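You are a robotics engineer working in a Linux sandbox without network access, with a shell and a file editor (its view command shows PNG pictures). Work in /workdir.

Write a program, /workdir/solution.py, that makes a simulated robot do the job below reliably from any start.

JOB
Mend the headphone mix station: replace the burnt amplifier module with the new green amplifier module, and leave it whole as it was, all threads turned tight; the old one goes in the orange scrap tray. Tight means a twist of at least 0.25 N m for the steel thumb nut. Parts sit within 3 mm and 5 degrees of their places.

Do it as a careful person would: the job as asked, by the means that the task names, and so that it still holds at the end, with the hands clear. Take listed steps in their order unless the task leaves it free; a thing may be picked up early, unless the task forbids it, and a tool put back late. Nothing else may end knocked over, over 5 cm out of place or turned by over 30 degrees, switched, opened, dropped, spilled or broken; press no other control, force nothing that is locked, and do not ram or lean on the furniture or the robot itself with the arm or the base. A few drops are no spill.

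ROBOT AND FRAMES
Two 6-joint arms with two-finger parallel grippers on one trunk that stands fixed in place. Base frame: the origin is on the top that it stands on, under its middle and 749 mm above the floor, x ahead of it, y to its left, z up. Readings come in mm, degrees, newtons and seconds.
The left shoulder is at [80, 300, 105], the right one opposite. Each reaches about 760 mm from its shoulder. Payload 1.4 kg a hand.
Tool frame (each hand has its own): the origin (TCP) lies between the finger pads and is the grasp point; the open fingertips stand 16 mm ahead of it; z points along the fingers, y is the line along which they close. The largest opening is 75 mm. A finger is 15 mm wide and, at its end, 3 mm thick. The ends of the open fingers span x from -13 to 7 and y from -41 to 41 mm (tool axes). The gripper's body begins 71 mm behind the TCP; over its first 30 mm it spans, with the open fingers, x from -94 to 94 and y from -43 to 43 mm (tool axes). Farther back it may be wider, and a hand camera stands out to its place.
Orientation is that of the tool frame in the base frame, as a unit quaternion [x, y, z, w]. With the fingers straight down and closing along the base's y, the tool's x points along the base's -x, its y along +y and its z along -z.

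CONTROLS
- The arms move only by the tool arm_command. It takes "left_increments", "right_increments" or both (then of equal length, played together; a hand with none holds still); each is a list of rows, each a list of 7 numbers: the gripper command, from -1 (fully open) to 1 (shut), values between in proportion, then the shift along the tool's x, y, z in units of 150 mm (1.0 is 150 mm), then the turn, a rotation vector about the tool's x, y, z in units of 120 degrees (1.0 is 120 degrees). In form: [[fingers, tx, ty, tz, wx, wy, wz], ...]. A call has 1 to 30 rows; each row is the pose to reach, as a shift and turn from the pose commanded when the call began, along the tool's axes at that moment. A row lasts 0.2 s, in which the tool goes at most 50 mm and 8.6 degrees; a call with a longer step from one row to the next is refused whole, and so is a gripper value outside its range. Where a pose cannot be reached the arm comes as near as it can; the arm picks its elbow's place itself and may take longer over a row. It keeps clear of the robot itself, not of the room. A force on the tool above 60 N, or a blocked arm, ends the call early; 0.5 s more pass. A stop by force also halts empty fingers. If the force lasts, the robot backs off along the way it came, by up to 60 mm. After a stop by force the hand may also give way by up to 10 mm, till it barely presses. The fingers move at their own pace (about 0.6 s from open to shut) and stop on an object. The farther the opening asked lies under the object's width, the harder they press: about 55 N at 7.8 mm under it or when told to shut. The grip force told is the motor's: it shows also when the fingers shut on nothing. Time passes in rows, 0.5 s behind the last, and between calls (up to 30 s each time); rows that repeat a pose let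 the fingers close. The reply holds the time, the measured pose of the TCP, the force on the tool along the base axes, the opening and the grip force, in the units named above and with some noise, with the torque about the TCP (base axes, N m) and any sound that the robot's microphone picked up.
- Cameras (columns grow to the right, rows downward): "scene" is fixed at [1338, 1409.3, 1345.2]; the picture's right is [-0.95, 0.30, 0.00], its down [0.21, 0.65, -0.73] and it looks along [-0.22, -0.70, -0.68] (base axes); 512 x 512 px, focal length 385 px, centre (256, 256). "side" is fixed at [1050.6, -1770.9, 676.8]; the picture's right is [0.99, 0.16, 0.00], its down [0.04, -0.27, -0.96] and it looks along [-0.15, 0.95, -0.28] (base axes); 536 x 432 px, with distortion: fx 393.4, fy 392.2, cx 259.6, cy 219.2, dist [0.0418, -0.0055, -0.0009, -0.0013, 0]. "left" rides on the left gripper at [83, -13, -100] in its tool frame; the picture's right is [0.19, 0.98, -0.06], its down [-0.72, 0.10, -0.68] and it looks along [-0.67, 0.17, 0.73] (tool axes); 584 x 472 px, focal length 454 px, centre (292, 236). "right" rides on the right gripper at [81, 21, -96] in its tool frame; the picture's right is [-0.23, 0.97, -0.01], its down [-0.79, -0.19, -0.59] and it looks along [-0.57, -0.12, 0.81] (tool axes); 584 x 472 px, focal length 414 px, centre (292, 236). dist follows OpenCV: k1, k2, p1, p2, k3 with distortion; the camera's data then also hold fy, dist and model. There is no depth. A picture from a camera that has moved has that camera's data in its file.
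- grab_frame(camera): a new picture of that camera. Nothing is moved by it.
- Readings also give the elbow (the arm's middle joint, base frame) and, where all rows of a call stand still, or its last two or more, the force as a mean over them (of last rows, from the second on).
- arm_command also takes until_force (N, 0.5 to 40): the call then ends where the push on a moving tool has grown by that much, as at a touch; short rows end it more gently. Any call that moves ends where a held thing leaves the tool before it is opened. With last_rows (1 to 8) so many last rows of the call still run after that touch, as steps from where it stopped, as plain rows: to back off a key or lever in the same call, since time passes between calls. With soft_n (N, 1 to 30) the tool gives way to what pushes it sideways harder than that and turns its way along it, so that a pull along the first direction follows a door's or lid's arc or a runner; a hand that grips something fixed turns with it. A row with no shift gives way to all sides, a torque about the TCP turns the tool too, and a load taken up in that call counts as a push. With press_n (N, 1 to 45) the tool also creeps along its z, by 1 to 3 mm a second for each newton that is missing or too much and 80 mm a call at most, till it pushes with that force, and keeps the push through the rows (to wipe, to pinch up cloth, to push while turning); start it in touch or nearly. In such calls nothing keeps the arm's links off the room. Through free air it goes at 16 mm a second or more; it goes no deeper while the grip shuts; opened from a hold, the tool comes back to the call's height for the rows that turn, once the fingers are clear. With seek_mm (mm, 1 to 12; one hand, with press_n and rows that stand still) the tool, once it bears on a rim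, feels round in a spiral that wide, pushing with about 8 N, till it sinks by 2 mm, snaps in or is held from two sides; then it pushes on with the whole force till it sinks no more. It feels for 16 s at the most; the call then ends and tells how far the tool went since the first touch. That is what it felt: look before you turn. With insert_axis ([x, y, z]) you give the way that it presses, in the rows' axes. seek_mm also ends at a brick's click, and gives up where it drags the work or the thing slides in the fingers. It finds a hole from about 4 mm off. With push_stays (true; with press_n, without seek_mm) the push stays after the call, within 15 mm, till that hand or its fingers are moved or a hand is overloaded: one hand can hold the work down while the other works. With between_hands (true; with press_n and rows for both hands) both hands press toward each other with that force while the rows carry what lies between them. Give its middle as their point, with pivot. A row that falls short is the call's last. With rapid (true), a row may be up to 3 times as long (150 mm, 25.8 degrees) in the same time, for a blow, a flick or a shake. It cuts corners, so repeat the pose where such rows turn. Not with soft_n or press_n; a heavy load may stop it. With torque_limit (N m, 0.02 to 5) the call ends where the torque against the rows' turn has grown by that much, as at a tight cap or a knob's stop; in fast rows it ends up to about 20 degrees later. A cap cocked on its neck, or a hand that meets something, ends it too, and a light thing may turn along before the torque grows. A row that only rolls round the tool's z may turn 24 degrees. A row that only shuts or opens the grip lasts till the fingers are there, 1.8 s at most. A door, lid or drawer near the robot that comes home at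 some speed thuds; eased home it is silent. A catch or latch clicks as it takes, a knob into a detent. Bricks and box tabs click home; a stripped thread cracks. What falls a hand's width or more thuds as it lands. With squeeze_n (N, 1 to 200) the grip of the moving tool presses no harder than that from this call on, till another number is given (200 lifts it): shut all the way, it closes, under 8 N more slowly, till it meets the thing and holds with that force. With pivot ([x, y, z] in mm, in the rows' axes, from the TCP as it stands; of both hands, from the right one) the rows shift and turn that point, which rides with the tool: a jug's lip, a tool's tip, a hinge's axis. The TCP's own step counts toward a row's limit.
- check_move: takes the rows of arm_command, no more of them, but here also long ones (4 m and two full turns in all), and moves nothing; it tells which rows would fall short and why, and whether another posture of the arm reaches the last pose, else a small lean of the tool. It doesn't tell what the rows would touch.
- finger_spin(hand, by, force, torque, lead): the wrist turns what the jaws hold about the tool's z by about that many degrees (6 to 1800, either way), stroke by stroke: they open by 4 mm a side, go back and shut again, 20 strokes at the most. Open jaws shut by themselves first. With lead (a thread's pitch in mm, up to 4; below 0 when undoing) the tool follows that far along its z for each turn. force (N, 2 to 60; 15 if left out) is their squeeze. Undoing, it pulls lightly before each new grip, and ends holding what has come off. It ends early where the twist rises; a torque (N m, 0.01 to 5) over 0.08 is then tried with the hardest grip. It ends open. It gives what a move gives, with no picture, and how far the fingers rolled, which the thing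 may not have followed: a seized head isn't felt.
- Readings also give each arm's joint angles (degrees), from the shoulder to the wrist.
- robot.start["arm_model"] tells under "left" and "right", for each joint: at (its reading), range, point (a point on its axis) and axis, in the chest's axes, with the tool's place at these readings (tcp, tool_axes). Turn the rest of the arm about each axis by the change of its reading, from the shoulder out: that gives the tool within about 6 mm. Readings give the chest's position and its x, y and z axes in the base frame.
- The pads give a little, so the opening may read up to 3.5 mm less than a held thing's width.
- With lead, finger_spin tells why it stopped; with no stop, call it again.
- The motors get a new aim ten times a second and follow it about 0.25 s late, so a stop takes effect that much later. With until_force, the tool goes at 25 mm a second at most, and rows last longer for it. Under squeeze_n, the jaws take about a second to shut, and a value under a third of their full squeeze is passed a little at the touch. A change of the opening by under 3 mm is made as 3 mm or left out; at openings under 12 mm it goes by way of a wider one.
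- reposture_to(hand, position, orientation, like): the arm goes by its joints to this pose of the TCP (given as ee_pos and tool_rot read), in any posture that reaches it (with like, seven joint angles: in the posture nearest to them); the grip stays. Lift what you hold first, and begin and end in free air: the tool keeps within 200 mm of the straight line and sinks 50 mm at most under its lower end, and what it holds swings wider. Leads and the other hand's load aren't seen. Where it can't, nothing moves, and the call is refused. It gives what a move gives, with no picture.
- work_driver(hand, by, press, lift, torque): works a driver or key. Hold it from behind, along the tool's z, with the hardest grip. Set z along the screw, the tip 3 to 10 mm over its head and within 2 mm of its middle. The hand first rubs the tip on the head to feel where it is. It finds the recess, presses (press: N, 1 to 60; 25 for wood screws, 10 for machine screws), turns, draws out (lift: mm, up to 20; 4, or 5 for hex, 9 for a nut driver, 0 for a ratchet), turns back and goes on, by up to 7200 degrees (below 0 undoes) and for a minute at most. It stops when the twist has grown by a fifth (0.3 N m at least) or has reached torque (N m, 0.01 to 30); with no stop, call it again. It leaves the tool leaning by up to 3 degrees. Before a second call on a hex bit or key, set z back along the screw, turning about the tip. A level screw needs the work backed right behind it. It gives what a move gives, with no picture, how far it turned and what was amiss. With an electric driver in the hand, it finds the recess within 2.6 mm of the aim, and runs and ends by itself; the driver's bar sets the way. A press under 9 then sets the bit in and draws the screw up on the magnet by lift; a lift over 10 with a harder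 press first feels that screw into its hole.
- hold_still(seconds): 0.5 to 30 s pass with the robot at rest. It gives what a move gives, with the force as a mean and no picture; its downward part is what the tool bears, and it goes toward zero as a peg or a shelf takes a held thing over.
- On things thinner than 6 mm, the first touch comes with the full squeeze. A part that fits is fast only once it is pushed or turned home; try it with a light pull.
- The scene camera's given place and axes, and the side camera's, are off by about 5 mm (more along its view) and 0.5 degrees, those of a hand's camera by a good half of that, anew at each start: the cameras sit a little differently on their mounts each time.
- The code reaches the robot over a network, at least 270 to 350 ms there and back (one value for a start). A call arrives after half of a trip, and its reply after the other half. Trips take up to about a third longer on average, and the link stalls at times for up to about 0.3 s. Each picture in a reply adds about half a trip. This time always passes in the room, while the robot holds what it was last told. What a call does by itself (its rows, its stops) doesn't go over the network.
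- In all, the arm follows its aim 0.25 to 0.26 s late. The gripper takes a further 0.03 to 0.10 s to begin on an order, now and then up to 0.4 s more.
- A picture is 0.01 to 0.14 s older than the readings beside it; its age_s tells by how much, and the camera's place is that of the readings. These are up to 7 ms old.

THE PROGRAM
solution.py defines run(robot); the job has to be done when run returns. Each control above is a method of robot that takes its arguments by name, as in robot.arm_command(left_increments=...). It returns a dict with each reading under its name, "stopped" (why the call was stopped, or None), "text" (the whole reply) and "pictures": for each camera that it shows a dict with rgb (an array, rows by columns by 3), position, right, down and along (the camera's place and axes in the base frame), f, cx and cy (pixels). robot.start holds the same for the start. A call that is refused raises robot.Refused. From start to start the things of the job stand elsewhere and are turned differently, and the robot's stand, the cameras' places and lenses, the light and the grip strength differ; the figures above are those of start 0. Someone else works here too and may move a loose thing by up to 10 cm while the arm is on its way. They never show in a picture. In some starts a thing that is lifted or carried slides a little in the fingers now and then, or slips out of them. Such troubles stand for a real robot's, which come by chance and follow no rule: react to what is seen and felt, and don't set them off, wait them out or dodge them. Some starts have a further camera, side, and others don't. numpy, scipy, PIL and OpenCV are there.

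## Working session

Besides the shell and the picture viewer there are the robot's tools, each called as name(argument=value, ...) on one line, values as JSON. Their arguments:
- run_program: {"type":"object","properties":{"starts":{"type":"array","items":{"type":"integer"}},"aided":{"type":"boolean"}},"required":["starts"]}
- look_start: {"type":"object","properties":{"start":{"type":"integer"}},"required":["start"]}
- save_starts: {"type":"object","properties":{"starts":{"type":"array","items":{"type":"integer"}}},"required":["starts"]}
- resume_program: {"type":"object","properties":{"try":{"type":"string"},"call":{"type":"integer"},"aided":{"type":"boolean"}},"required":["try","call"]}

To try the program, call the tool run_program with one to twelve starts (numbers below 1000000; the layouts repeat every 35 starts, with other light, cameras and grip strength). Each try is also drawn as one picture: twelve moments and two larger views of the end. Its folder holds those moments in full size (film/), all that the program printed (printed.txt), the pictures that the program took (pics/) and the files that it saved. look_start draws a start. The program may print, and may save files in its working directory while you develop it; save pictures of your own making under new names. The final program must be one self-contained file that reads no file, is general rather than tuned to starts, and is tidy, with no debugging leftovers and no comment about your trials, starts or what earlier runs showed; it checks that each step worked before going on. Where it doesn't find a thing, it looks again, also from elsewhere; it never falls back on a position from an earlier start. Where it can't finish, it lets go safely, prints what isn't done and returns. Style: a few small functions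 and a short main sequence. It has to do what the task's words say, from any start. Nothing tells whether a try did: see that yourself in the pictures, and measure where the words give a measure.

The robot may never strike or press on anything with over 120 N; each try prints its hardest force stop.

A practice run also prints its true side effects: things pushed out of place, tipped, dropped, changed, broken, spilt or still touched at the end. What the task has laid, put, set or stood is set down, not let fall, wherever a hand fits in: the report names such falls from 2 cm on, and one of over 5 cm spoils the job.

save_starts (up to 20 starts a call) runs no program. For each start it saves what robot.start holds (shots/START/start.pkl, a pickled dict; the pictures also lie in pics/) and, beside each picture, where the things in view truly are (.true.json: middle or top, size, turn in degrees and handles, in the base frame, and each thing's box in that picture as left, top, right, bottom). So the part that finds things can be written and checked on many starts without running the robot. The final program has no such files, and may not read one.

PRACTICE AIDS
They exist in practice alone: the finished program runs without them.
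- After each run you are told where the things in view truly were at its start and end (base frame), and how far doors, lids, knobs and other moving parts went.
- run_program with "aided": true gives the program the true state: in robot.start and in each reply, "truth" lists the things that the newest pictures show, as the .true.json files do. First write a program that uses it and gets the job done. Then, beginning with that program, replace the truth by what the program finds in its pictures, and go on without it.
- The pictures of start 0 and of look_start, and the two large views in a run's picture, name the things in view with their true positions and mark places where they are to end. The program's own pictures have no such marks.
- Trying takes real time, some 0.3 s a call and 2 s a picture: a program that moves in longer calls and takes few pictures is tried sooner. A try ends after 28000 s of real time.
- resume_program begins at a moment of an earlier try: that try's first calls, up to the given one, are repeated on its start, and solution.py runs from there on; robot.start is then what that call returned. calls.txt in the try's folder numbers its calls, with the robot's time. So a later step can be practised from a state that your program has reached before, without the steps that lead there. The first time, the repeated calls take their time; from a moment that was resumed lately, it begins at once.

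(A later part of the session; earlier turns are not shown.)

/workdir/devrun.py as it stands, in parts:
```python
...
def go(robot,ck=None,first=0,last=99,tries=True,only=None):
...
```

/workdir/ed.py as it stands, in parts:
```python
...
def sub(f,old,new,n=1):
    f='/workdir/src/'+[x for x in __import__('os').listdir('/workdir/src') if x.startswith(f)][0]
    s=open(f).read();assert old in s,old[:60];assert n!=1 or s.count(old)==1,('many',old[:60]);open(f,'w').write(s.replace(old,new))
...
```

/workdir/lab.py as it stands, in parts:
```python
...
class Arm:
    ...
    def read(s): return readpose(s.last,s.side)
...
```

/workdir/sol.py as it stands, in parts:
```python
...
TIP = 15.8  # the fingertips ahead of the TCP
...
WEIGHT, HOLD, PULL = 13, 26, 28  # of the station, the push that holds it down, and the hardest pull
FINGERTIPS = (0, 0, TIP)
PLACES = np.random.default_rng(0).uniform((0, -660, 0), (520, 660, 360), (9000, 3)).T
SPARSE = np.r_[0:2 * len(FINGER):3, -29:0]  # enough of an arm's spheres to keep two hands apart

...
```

```bash
cd /workdir && cat build.py ed.py devrun.py tracer.py devlib.py lv.py t9.py fake.py; cat t8.py | head -60
```

```text
import glob
open('/workdir/sol.py','w').write(''.join(open(f).read() for f in sorted(glob.glob('/workdir/src/*.py'))).rstrip()+'\n')
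"small editing helpers"
def sub(f,old,new,n=1):
    f='/workdir/src/'+[x for x in __import__('os').listdir('/workdir/src') if x.startswith(f)][0]
    s=open(f).read();assert old in s,old[:60];assert n!=1 or s.count(old)==1,('many',old[:60]);open(f,'w').write(s.replace(old,new))
def between(f,a,b,new):
    f='/workdir/src/'+[x for x in __import__('os').listdir('/workdir/src') if x.startswith(f)][0]
    s=open(f).read();i=s.index(a);j=s.index(b,i+1) if b else len(s);open(f,'w').write(s[:i]+new+s[j:])
"runs the job's steps with logging and a checkpoint before each"
from devlib import *
import tracer
def go(robot,ck=None,first=0,last=99,tries=True,only=None):
    b=bload(ck,robot) if ck else Bench(Rec(robot))
    if ck:
        for a in b.arms:a.note(robot.start);a.robot.start=dict(robot.start,pictures=b.pics)
    else:b.pics={k:robot.start['pictures'][k] for k in SHOULDER}
    tracer.install(b)
    for k,(text,step,*args) in enumerate(sol.steps(b)):
        if first<=k<=last and (only is None or k in only):
            log(f'== {k} {text}');bsave(f'ck{k:02d}.pkl',b)
            try:sol.attempt(b,step,*args) if tries else step(b,*args)
            except Trouble as e:print('FAILED',k,text,e);bsave('ckfail.pkl',b);return b
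    bsave('ckend.pkl',b);return b
"wraps the program's functions with logging and checkpoints (development only)"
from devlib import *
B=[None];depth=[0]
def fmt(x):
    if isinstance(x,Part):return x.name
    if isinstance(x,Arm):return x.side
    if isinstance(x,Match):return 'M%.2f/%d %s'%(x.share,x.count,P(x.T))
    if isinstance(x,np.ndarray):return P(x) if x.shape==(4,4) else str(x) if x.size<7 else ''
    if isinstance(x,(tuple,list)):return ' '.join(map(fmt,x[:6]))
    if isinstance(x,(float,np.floating)):return '%.2f'%x
    return '' if isinstance(x,(Bench,View)) or x is None else str(x)[:30]
def wrapf(owner,name,enter=False,after=None):
    f=getattr(owner,name,None)
    if f is None:return
    def g(*a,**k):
        r=B[0].arms[0].robot;t0=time.process_time()
        if enter:log(' '*depth[0]+f'{r.count} t{r.t:.0f} > {name}',fmt(a))
        depth[0]+=1
        try:out=f(*a,**k)
        except Trouble as e:log(' '*depth[0]+f'{r.count} x {name}: {e}');raise
        finally:depth[0]-=1
        dt=time.process_time()-t0
        if not enter or out is not None or after:log(' '*depth[0]+f'{r.count} {name}',fmt(a),'=',fmt(out),after(*a) if after else '',f'cpu{dt:.0f}' if dt>2 else '')
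        return out
    setattr(owner,name,g)
def held(arm):
    b=B[0]
    return f'F{arm.force} w{arm.width} '+(f'seat{log6(inv(b.station@arm.part.home)@arm.tool@inv(arm.grasp))}' if arm.part else P(inv(b.station)@arm.tool@DOWN))
def install(b):
    B[0]=b;look=Arm.look
    def lk(a):
        v=look(a);pic=dict(f=v.f,cx=v.picture['cx'],cy=v.picture['cy'],rgb=cv2.imencode('.jpg',v.rgb,[cv2.IMWRITE_JPEG_QUALITY,95,cv2.IMWRITE_JPEG_SAMPLING_FACTOR,cv2.IMWRITE_JPEG_SAMPLING_FACTOR_444])[1])
        pickle.dump(dict(pic=pic,cam=v.camera,tool=a.tool,q=a.q,side=a.side,width=a.width,S=b.station,grasp=a.grasp,held=a.part and a.part.name,parts={p.name:(p.seated,b.where(p)) for p in b.parts}),open(f'view_{a.robot.count:04d}.pkl','wb'));return v
    Arm.look=lk;up=Calibration.update
    def upd(c,side,q,m):
        d=log6(inv(c.station)@m.T);S=c.station;up(c,side,q,m);log(' '*depth[0]+f'{b.arms[0].robot.count} sight {side} {m.share:.2f}/{m.count} {d} moved {log6(inv(S)@c.station)[[0,1,5]]}')
    Calibration.update=upd
    for n in('survey','find','find_station','pick_up','set_down','pull_off','unscrew','lift_plate','push_home','screw_on','lay_plate','recover','park','hold_down','tighten','inspect'):wrapf(sol,n,True)
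    for n in('plan_pull','plan_pick','plan_spot','plan_turning','seat_error'):wrapf(sol,n)
    wrapf(sol,'locate',after=lambda b,v,p:P(p.T));wrapf(Arm,'push',after=lambda a,*_:held(a))
    wrapf(sol,'check_hand',after=lambda a,*_:f'{log6(a.grasp@DOWN)} w{a.width}');wrapf(sol,'align',after=lambda b,a,*_:held(a));wrapf(sol,'stroke',after=lambda b,a,*_:held(a)+f' j6 {a.command[5]-a.q[5]:.2f}')
import sys;sys.path.insert(0,'/workdir')
import sol
from sol import *
import pickle,os,time,functools
from dev import loadrec
np.set_printoptions(suppress=True,precision=2,linewidth=220)
LOG=None
def log(*a):
    global LOG
    if LOG is None: LOG=open('log.txt','w')
    print(*a,file=LOG,flush=True)
class Rec:
    def __init__(s,robot,count=0):
        s.count=count;s._r=robot;s.start=robot.start;s.Refused=robot.Refused;s.t=0
    def __getattr__(s,n):
        f=getattr(s._r,n)
        def g(**k):
            r=f(**k);s.count+=1;s.t=r.get('t',s.t)
            odd=[l for l in r['text'].split('\n') if not l.startswith(('left_','right_','chest','t:','stops so','stopped in')) and 'joints allow' not in l] if n!='grab_frame' else []
            if odd:log('   !',s.count,[l[:160] for l in odd])
            return r
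        return g
class NoRobot: count=0
def bsave(fn,b):
    r=b.arms[0].robot
    for a in b.arms:a.robot=None
    b.count=r.count;pickle.dump(b,open(fn,'wb'))
    for a in b.arms:a.robot=r
def bload(fn,robot=None):
    b=pickle.load(open(fn,'rb'));robot=Rec(robot,b.count) if robot else NoRobot()
    for a in b.arms:a.robot=robot
    return b
def P(T): return '(%.1f %.1f %.1f y%.1f t%.1f)'%(*T[:3,3],yaw_of(T),tilt_of(T)) if T is not None else '-'
def getviews(fn):
    out=[]
    for tag,side,pic,cam,tool,w in pickle.load(open(fn,'rb')):
        v=View(pic,cam);v.tag,v.side,v.tool,v.width=tag,side,tool,w
        for h in finger_hulls(w):v.cover(apply(tool,h))
        out.append(v)
    return out
def getview(run,n):
    "a view that a traced run took at call n"
    d=pickle.load(open(f'{run}/view_{n:04d}.pkl','rb'));d['pic']['rgb']=cv2.imdecode(d['pic']['rgb'],1)
    v=View(d['pic'],d['cam']);v.__dict__.update(d)
    for h in finger_hulls(v.width):v.cover(apply(v.tool,h))
    return v
def rect(v,T,z,xr,yr,s=4,gridstep=10):
    X,Y=np.meshgrid(np.arange(xr[0],xr[1],1/s),np.arange(yr[1],yr[0],-1/s))
    uv=v.project(apply(T,np.stack([X,Y,0*X+z],-1)));im=cv2.remap(v.rgb[...,::-1].copy(),*uv.astype(np.float32).transpose(2,0,1),cv2.INTER_CUBIC)
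    if gridstep:
        for x in range(-200,200,gridstep):
            for y in range(-200,200,gridstep):
                cv2.circle(im,(int((x-xr[0])*s),int((yr[1]-y)*s)),2 if x%50==0 and y%50==0 else 1,(0,0,255) if x and y else (255,255,0),-1)
    return im
def draw(v,model,T,s=2,im=None,col=(255,0,255)):
    if im is None: im=cv2.resize(v.rgb[...,::-1],None,fx=s,fy=s,interpolation=cv2.INTER_CUBIC)
    e,uv,n=v.outline(model,inv(v.camera)@T)
    for p in uv[v.shows(uv)]:cv2.circle(im,tuple(int(x) for x in ((p+.5)*s-.5)*16),16,col,-1,cv2.LINE_AA,4)
    return im
def tri(obs):
    A=np.zeros((3,3));B=np.zeros(3);R=[]
    for v,T,uv in obs:
        C=inv(T)@v.camera;d=C[:3,:3]@np.r_[(np.array(uv)-v.centre)/v.f,1];d/=norm(d);P=np.eye(3)-np.outer(d,d);A+=P;B+=P@C[:3,3];R.append((P,C[:3,3]))
    x=np.linalg.solve(A,B);return x,np.round([norm(P@(x-c)) for P,c in R],1)
def bundle(views,Ts,make,p0,psig,sig=(2,2,2,.5,.5,.5),reaches=(8,5,4,3,3,3)):
    "joint fit of the dimensions p and one pose per view"
    p=np.array(p0,float);n=len(p);T0=list(Ts);Ts=list(Ts);N=n+6*len(views)
    for reach in reaches:
        A=np.zeros((N,N));g=np.zeros(N);A[:n,:n]=np.diag(1/np.square(psig));g[:n]=(np.array(p0)-p)/np.square(psig);sh=[]
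        for i,(v,T) in enumerate(zip(views,Ts)):
            C=inv(v.camera)@T;e,uv,nr=v.outline(make(p),C);s=v.shows(uv);e,uv,nr=e[s],uv[s],nr[s]
            off,st=v.edge_offsets(uv,nr,e[:,9:],reach);J=np.zeros((len(e),N))
            for k in range(n):
                e2=make(p+.01*np.eye(n)[k])(inv(C)[:3,3]);d=norm(e[:,None,:6]-e2[:,:6]);j=d.argmin(1)
                J[:,k]=((v.pixel(apply(C,e2[j,:3]))-uv)*nr).sum(1)/.01*(d.min(1)<.1)
            for k in range(6):J[:,n+6*i+k]=((v.pixel(apply(C@exp6(.01*np.eye(6)[k]),e[:,:3]))-uv)*nr).sum(1)/.01
            w=np.clip((st-.03)/.12,0,1)*np.clip(1-(off/(reach*(1 if reach>3 else .6)))**2,0,1)**2
            A+=J.T@(J*w[:,None]);g+=J.T@(w*off);k=np.arange(6)+n+6*i;A[k,k]+=1/np.square(sig);g[k]-=log6(inv(T0[i])@T)/np.square(sig)
            sh.append(((abs(off)<1)&(st>.05)).mean())
        d=np.linalg.solve(A,g);p+=d[:n];Ts=[T@exp6(d[n+6*i:n+6*i+6]) for i,T in enumerate(Ts)]
    print('p',p,'\nsd',np.sqrt(np.diag(np.linalg.inv(A)))[:n],'\nshare',np.round(sh,2));return p,Ts
"montage of a traced run's views: lv.py run [calls...]"
from devlib import *
from m import mont
import glob
run='runs/'+sys.argv[1];ns=[int(x) for x in sys.argv[2:]] or sorted(int(f[-8:-4]) for f in glob.glob(run+'/view_*.pkl'))
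ims=[]
for n in ns:
    v=getview(run,n);im=v.rgb[...,::-1].copy();cv2.putText(im,f'{n} {v.side}',(5,28),0,1,(0,255,255),2);ims.append(im)
k=1 if len(ims)<2 else 2 if len(ims)<5 else 3 if len(ims)<10 else 4 if len(ims)<17 else 6
mont('v/m1.png',ims,k,min(1,2.6/k))
"offline dry run of the job's logic: perfect arms, no pictures"
from t8 import *
import tracer,devlib
def dry(st,D):
    b=make(st,D);rec=b.arms[0].robot;F=rec._r
    X,Y=CHART[...,0],CHART[...,1];A=b.tray.T[1,3]>0
    b.top=(X<(470 if A else 520))&(abs(Y)<640);b.bare=b.top&((X>130)|(abs(Y)>420))&(norm(CHART-b.tray.T[:3,3])>120)&(norm(CHART-b.new.T[:3,3])>50)
    for c in((150,-590),(50,535)) if A else((290,340),):b.bare&=np.hypot(X-c[0],Y-c[1])>120
    sol.survey=lambda b:None;sol.sight=lambda b,a,v:Match(b.station,1,99);sol.locate=lambda b,v,p:True;sol.check_hand=lambda *a:None;sol.seat_error=lambda *a:(0,0)
    class V:chart=lambda s,h:(np.zeros(CHART.shape),np.zeros(X.shape,bool))
    def look(a):F.rows+=2;rec.count+=1;return V()
    Arm.look=look;sol.comes_off=lambda a:a.part.rise>6.3
    for a in b.arms:a.table_hue=0
    def cmd(**k):
        r=Fake.arm_command(F,**k);r['text']='t: pop'
        for a in b.arms:
            T=F.T[a.side]
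            for p in b.small+[b.plate]:
                if a.part is p or (b.where(p) is not None and not(p is b.old and b.plate.seated) and norm(apply(b.where(p),p.pinch)-apply(T,(0,0,11)))<9):F.r[a.side+'_width']=r[a.side+'_width']=max(r[a.side+'_width'],p.width-1)
        return r
    F.arm_command=cmd
    def sd(b,a,T):a.straight(T@a.grasp);let_go(b,a)
    sol.set_down=sd;out=[];t=time.time()
    for k,(text,step,*args) in enumerate(sol.steps(b)):
        t0=rec.t
        try:step(b,*args);out.append('%.0f'%(rec.t-t0))
        except Trouble as e:out.append(f'[{text}: {e}]');break
    print(st,*out,'total %.0f cpu %.0f'%(rec.t,time.time()-t),flush=True);return b
if __name__=='__main__':
    L=layouts();os.chdir('/tmp')
    for st in map(int,sys.argv[1:]):dry(st,L[st])
"an offline stand-in for the robot: follows commands exactly, shows the start's pictures"
from devlib import *
class Fake:
    Refused=RuntimeError
    def __init__(s,n):
        s.start=pickle.load(open(f'/workdir/shots/{n}/start.pkl','rb'));s.r=dict(s.start,stopped=None,text='t:');s.rows=0
        s.T={k:pose(Rotation.from_quat(s.start[k+'_tool_rot']).as_matrix(),s.start[k+'_ee_pos']) for k in SHOULDER}
        s.m={k:inv(s.T[k])@camera_pose(s.start['pictures'][k]) for k in SHOULDER}
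    def arm_command(s,**k):
        for side in SHOULDER:
            if side+'_increments' in k:
                r=np.array(k[side+'_increments']);s.rows+=len(r)+4;r=r[-1];s.T[side]=T=s.T[side]@exp6(np.r_[r[1:4]*150,r[4:]*120])
                s.r[side+'_ee_pos']=T[:3,3];s.r[side+'_tool_rot']=Rotation.from_matrix(T[:3,:3]).as_quat();s.r[side+'_width']=(1-r[0])*37.5
        return dict(s.r,t=s.rows*.2)
    def grab_frame(s,camera):
        C=s.T[camera]@s.m[camera]
        return dict(text='',pictures={camera:dict(s.start['pictures'][camera],position=C[:3,3],right=C[:3,0],down=C[:3,1],along=C[:3,2])})
from fake import *
from tab2 import layouts
import resource
def make(st,D):
    b=Bench(Rec(Fake(st)));S=D['mix station case'];b.calibration.restart_station(level(*S['centre'][:2],S['centre'][2]+14,S['yaw']));b.explored=True
    t=D['orange scrap tray'];b.tray.T=level(*t['centre'][:2],t['centre'][2]-11,t['yaw'])
    m=D.get('green amplifier module',dict(centre=[332,313,14],yaw=40));b.new.T=level(*m['centre'],m['yaw'])@turn(0,m.get('tilt') or 0)@shift(z=-12)
    return b
if __name__=='__main__':
  L=layouts()
  for st in map(int,sys.argv[1:]):
    b=make(st,L[st]);out=[];t=time.time()
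    for p in b.knobs+[b.old]:
        if p is b.old:
            for n in b.nuts:
                try:a,y0,y1=plan_turning(b,n,b.arms);out.append(f'N{a.side[0]}{y1-y0}')
                except Trouble:out.append('Nfail')
                n.seated=False
            b.plate.seated=False
        try:a,g,h=plan_pull(b,p);out.append('%s%.0f'%(a.side[0],b.why[0])+(' p%.0f g%.0f b%.0f c%.0f bend%.0f (%.0f,%.0f) l%.0f'%(tilt_of(g@DOWN),*b.why[1:]) if p is b.old else ''))
        except Trouble:out.append('FAIL|')
        p.seated=False
    print(st,*out,'cpu%.0f'%(time.time()-t),flush=True)
  print(resource.getrusage(0).ru_maxrss/1e3)
```

```bash
cd /workdir && python - <<'E'
from ed import *
sub('h','FINGERTIPS = (0, 0, TIP)\n','FINGERTIPS = (0, 0, TIP)\nDIRECT = 200  # the merit of a grasp that need not be changed on the way\n')
E
python build.py; export OMP_NUM_THREADS=1 OPENBLAS_NUM_THREADS=1; (python t9.py 26 3 5 0 > /tmp/a.txt 2>&1 &  python t9.py 36 13 49 18 > /tmp/b.txt 2>&1; wait); cat /tmp/a.txt /tmp/b.txt
```

```text
26 0 45 50 46 51 45 118 253 30 85 41 38 0 0 41 34 39 37 38 total 990 cpu 39
3 0 54 44 50 42 51 117 119 26 81 49 41 0 0 36 40 38 41 33 total 862 cpu 35
5 0 53 44 44 43 46 120 120 26 86 47 40 0 0 34 34 34 34 36 total 840 cpu 32
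0 0 50 45 50 48 48 175 116 32 81 53 43 0 0 33 39 35 37 33 total 918 cpu 34
36 0 47 51 46 44 44 117 124 25 51 101 38 0 0 33 36 35 37 32 total 859 cpu 35
13 0 47 52 42 44 44 131 127 32 57 45 33 0 0 39 43 38 40 36 total 850 cpu 36
49 0 54 46 42 47 44 122 131 31 59 49 42 0 0 35 35 37 43 38 total 856 cpu 38
18 0 48 45 43 42 46 120 122 27 75 44 40 0 0 35 39 35 32 38 total 832 cpu 32
```

```bash
cd /workdir && python - <<'E'
s=open('tracer.py').read()
s=s.replace("'hold_down','tighten','inspect')","'hold_down','tighten','inspect','take','enter','fetch','scrap','let_go')")
s=s.replace("'plan_turning','seat_error')","'plan_turning','seat_error','plan_lift')")
open('tracer.py','w').write(s)
E
cat > solution.py <<'E'
import sys;sys.path.insert(0,'/workdir')
from devrun import *
def run(robot):go(robot,last=11,tries=False)
E
python -c "import solution"; ls runs | tail -5; df -h . | tail -1; du -sh runs
```

```text
037_start23
037_start36
037_start5
038_start2
038_start9
/dev/vda        252G  2.3G   79G   3% /
586M	runs
```

run_program(starts=[2,3,9,5])

```text
start 2: the program ran to its end; ended at 1109 s after 526 calls; force stops 0; side effects: mix module is still touched; picture: runs/039_start2/film.png
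truly, at the start (base frame, mm): mix station case middle [261.0, -26.0, 28.0], turned 89.0 degrees; mix station faceplate middle [261.0, -26.0, 50.0], turned 89.0 degrees; green amplifier module middle [408.0, 167.0, 11.0], turned 72.0 degrees; steel thumb nut middle [226.0, -112.0, 49.0], turned 89.0 degrees; red level knob middle [292.0, -110.0, 54.0], turned 89.0 degrees; orange scrap tray top [218.0, 222.0, 12.0], turned 174.0 degrees; grey spares board middle [281.0, 229.0, 7.0], turned 90.0 degrees; orange scrap tray middle [218.0, 222.0, 19.0], turned 174.0 degrees; blue album cassette middle [248.0, -293.0, -264.0], turned -180.0 degrees; blue album cassette middle [249.0, -337.0, -264.0], turned -179.0 degrees; blue album cassette middle [249.0, -381.0, -264.0], turned 179.0 degrees; black stylus scale middle [324.0, 215.0, -288.0], turned 94.0 degrees; yellow kids t-shirt middle [51.0, 535.0, 31.0], its own corners (two of the hem, then the upper outer ends) [[130.0, 537.0, 0.0], [58.0, 530.0, 0.0], [5.0, 635.0, 0.0], [103.0, 456.0, 0.0]], the middle of its top edge [-32.0, 560.0, 4.0], 20% lying open; pink polishing cloth middle [84.0, -589.0, 17.0], its own corners [[90.0, -701.0, 0.0], [76.0, -606.0, 0.0], [-3.0, -527.0, 0.0], [182.0, -577.0, 0.0]], 32% lying open
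truly, at the end (base frame, mm): mix station case middle [263.0, -22.0, 28.0], turned 96.0 degrees; mix station faceplate middle [312.0, -274.0, 10.0], turned 5.0 degrees; green amplifier module middle [239.0, -25.0, 26.0], turned 95.0 degrees; steel thumb nut middle [142.0, -32.0, 6.0], turned -83.0 degrees; red level knob middle [140.0, 28.0, 10.0], turned 126.0 degrees; blue level knob middle [134.0, -86.0, 10.0], turned 50.0 degrees; burnt amplifier module middle [219.0, 223.0, 24.0], turned -95.0 degrees; orange scrap tray top [218.0, 222.0, 12.0], turned 174.0 degrees; orange scrap tray middle [218.0, 222.0, 19.0], turned 174.0 degrees; grey spares board middle [281.0, 229.0, 7.0], turned 90.0 degrees; green bubble level middle [315.0, -25.0, -288.0], turned 87.0 degrees; pink polishing cloth middle [84.0, -589.0, 17.0], its own corners [[90.0, -701.0, 0.0], [76.0, -606.0, 0.0], [-3.0, -527.0, 0.0], [182.0, -577.0, 0.0]], 32% lying open; silver record weight middle [312.0, -120.0, -280.0], turned 91.0 degrees; walnut record brush middle [319.0, 90.0, -283.0], turned 84.0 degrees; beige work board middle [178.0, 54.0, -304.0], turned 88.0 degrees; blue album cassette middle [248.0, -293.0, -264.0], turned -180.0 degrees
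FAILED 10 plug in the new module the station is not where it was

start 3: the program ran to its end; ended at 1365 s after 718 calls; force stops 0; side effects: none; picture: runs/039_start3/film.png
truly, at the start (base frame, mm): mix station case middle [295.0, -134.0, 23.0], turned 121.0 degrees; mix station faceplate middle [295.0, -134.0, 45.0], turned 121.0 degrees; green amplifier module middle [396.0, 252.0, 15.0], turned -133.0 degrees; steel thumb nut middle [310.0, -225.0, 44.0], turned 121.0 degrees; steel thumb nut middle [221.0, -78.0, 44.0], turned 121.0 degrees; red level knob middle [366.0, -189.0, 49.0], turned 121.0 degrees; yellow level knob middle [344.0, -153.0, 49.0], turned 121.0 degrees; green level knob middle [322.0, -117.0, 49.0], turned 121.0 degrees; blue level knob middle [300.0, -81.0, 49.0], turned 121.0 degrees; white level knob middle [278.0, -45.0, 49.0], turned 121.0 degrees; orange scrap tray top [256.0, 215.0, 7.0], turned 105.0 degrees; grey spares board middle [305.0, 215.0, 2.0], turned 86.0 degrees; orange scrap tray middle [256.0, 215.0, 14.0], turned 105.0 degrees; blue album cassette middle [277.0, -209.0, -269.0], turned 178.0 degrees; black stylus scale middle [326.0, 219.0, -293.0], turned 95.0 degrees; pink polishing cloth middle [101.0, -588.0, 12.0], its own corners [[109.0, -700.0, -5.0], [93.0, -606.0, -6.0], [12.0, -528.0, -6.0], [199.0, -575.0, -6.0]], 32% lying open
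truly, at the end (base frame, mm): mix station case middle [292.0, -135.0, 23.0], turned 119.0 degrees; mix station faceplate middle [291.0, -134.0, 45.0], turned 119.0 degrees; green amplifier module middle [271.0, -146.0, 19.0], turned 120.0 degrees; steel thumb nut middle [271.0, 94.0, 1.0], turned -38.0 degrees; steel thumb nut middle [130.0, 118.0, 1.0], turned -40.0 degrees; red level knob middle [162.0, 26.0, 5.0], turned 179.0 degrees; yellow level knob middle [225.0, 13.0, 5.0], turned 143.0 degrees; green level knob middle [329.0, 40.0, 5.0], turned 142.0 degrees; blue level knob middle [188.0, 85.0, 5.0], turned 159.0 degrees; white level knob middle [164.0, -150.0, 5.0], turned 104.0 degrees; burnt amplifier module middle [256.0, 216.0, 19.0], turned 136.0 degrees; orange scrap tray top [257.0, 215.0, 7.0], turned 105.0 degrees; orange scrap tray middle [257.0, 215.0, 14.0], turned 105.0 degrees; grey spares board middle [305.0, 215.0, 2.0], turned 86.0 degrees; yellow kids t-shirt middle [48.0, 534.0, 25.0], its own corners (two of the hem, then the upper outer ends) [[128.0, 538.0, -5.0], [55.0, 530.0, -5.0], [1.0, 634.0, -5.0], [102.0, 457.0, -5.0]], the middle of its top edge [-35.0, 558.0, -2.0], 20% lying open; blue album cassette middle [277.0, -209.0, -269.0], turned 178.0 degrees

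start 9: the program ran to its end; ended at 772 s after 337 calls; force stops 0; side effects: none; picture: runs/039_start9/film.png
truly, at the start (base frame, mm): mix station case middle [279.0, -213.0, 22.0], turned -74.0 degrees; mix station faceplate middle [279.0, -213.0, 44.0], turned -74.0 degrees; green amplifier module middle [37.0, -467.0, 13.0], turned 89.0 degrees; steel thumb nut middle [336.0, -286.0, 43.0], turned -74.0 degrees; red level knob middle [225.0, -141.0, 48.0], turned -74.0 degrees; yellow level knob middle [237.0, -181.0, 48.0], turned -74.0 degrees; green level knob middle [248.0, -222.0, 48.0], turned -74.0 degrees; blue level knob middle [260.0, -262.0, 48.0], turned -74.0 degrees; white level knob middle [272.0, -302.0, 48.0], turned -74.0 degrees; orange scrap tray top [172.0, -488.0, 6.0], turned -87.0 degrees; care kit leaflet middle [581.0, 270.0, 227.0], turned -85.0 degrees; pink polishing cloth middle [239.0, 356.0, 11.0], its own corners [[219.0, 466.0, -6.0], [244.0, 374.0, -7.0], [333.0, 306.0, -7.0], [143.0, 333.0, -7.0]], 32% lying open; mix station leaflet middle [621.0, -178.0, 227.0], turned -85.0 degrees; orange scrap tray middle [172.0, -488.0, 13.0], turned -87.0 degrees; grey spares board middle [130.0, -492.0, 1.0], turned -86.0 degrees; box leaflet middle [660.0, -627.0, 227.0], turned -85.0 degrees
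truly, at the end (base frame, mm): mix station case middle [280.0, -213.0, 22.0], turned -73.0 degrees; mix station faceplate middle [279.0, -213.0, 44.0], turned -74.0 degrees; green amplifier module middle [37.0, -467.0, 13.0], turned 89.0 degrees; steel thumb nut middle [397.0, -490.0, 3.0], turned 38.0 degrees; red level knob middle [140.0, -160.0, 4.0], turned -63.0 degrees; yellow level knob middle [392.0, -172.0, 4.0], turned -78.0 degrees; green level knob middle [315.0, -383.0, 4.0], turned -116.0 degrees; blue level knob middle [379.0, -353.0, 4.0], turned -60.0 degrees; white level knob middle [422.0, -309.0, 4.0], turned -61.0 degrees; orange scrap tray top [172.0, -488.0, 6.0], turned -87.0 degrees; pink polishing cloth middle [239.0, 356.0, 11.0], its own corners [[219.0, 466.0, -6.0], [244.0, 374.0, -7.0], [333.0, 306.0, -7.0], [143.0, 333.0, -7.0]], 32% lying open; orange scrap tray middle [172.0, -488.0, 13.0], turned -87.0 degrees; grey spares board middle [130.0, -492.0, 1.0], turned -86.0 degrees; yellow kids t-shirt middle [409.0, -755.0, 24.0], its own corners (two of the hem, then the upper outer ends) [[330.0, -767.0, -6.0], [401.0, -752.0, -6.0], [467.0, -849.0, -6.0], [347.0, -683.0, -6.0]], the middle of its top edge [494.0, -770.0, -3.0], 20% lying open; care kit leaflet middle [581.0, 270.0, 227.0], turned -85.0 degrees; box leaflet middle [660.0, -627.0, 227.0], turned -85.0 degrees
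FAILED 7 take off the right thumb nut the right arm was stopped: stopped in row 11 (right hand): the held thing left the tool; the commanded pose is now the measured one

start 5: the program ran to its end; ended at 368 s after 146 calls; force stops 1, the hardest at 60 N; side effects: mix plate is still touched; mix green is still touched; picture: runs/039_start5/film.png
truly, at the start (base frame, mm): mix station case middle [339.0, -200.0, 26.0], turned 58.0 degrees; mix station faceplate middle [339.0, -200.0, 49.0], turned 58.0 degrees; green amplifier module middle [424.0, 338.0, 9.0], turned -111.0 degrees; steel thumb nut middle [264.0, -255.0, 48.0], turned 58.0 degrees; steel thumb nut middle [356.0, -110.0, 48.0], turned 58.0 degrees; red level knob middle [321.0, -288.0, 53.0], turned 58.0 degrees; yellow level knob middle [343.0, -253.0, 53.0], turned 58.0 degrees; green level knob middle [366.0, -217.0, 53.0], turned 58.0 degrees; blue level knob middle [388.0, -182.0, 53.0], turned 58.0 degrees; white level knob middle [411.0, -146.0, 53.0], turned 58.0 degrees; orange scrap tray top [295.0, 280.0, 10.0], turned -109.0 degrees; orange scrap tray middle [295.0, 280.0, 17.0], turned -109.0 degrees; grey spares board middle [313.0, 250.0, 5.0], turned 87.0 degrees; pink polishing cloth middle [216.0, -587.0, 15.0], its own corners [[234.0, -697.0, -2.0], [210.0, -605.0, -2.0], [122.0, -536.0, -2.0], [312.0, -565.0, -2.0]], 32% lying open; blue album cassette middle [362.0, -281.0, -266.0], turned -175.0 degrees; blue album cassette middle [365.0, -324.0, -266.0], turned -177.0 degrees
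truly, at the end (base frame, mm): mix station case middle [339.0, -200.0, 26.0], turned 58.0 degrees; mix station faceplate middle [339.0, -200.0, 49.0], turned 58.0 degrees; green amplifier module middle [424.0, 338.0, 9.0], turned -111.0 degrees; steel thumb nut middle [264.0, -255.0, 48.0], turned 58.0 degrees; steel thumb nut middle [356.0, -110.0, 48.0], turned 58.0 degrees; red level knob middle [396.0, -364.0, 8.0], turned 46.0 degrees; yellow level knob middle [348.0, -404.0, 8.0], turned 34.0 degrees; green level knob middle [366.0, -217.0, 53.0], turned 58.0 degrees; blue level knob middle [388.0, -182.0, 53.0], turned 58.0 degrees; white level knob middle [411.0, -146.0, 53.0], turned 58.0 degrees; orange scrap tray top [295.0, 280.0, 10.0], turned -109.0 degrees; blue album cassette middle [355.0, -193.0, -266.0], turned -177.0 degrees; blue album cassette middle [359.0, -237.0, -266.0], turned -176.0 degrees; blue album cassette middle [362.0, -281.0, -266.0], turned -175.0 degrees; blue album cassette middle [365.0, -324.0, -266.0], turned -177.0 degrees; silver record weight middle [390.0, -96.0, -282.0], turned 97.0 degrees
FAILED 3 take off the green knob the station cannot be held down
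```

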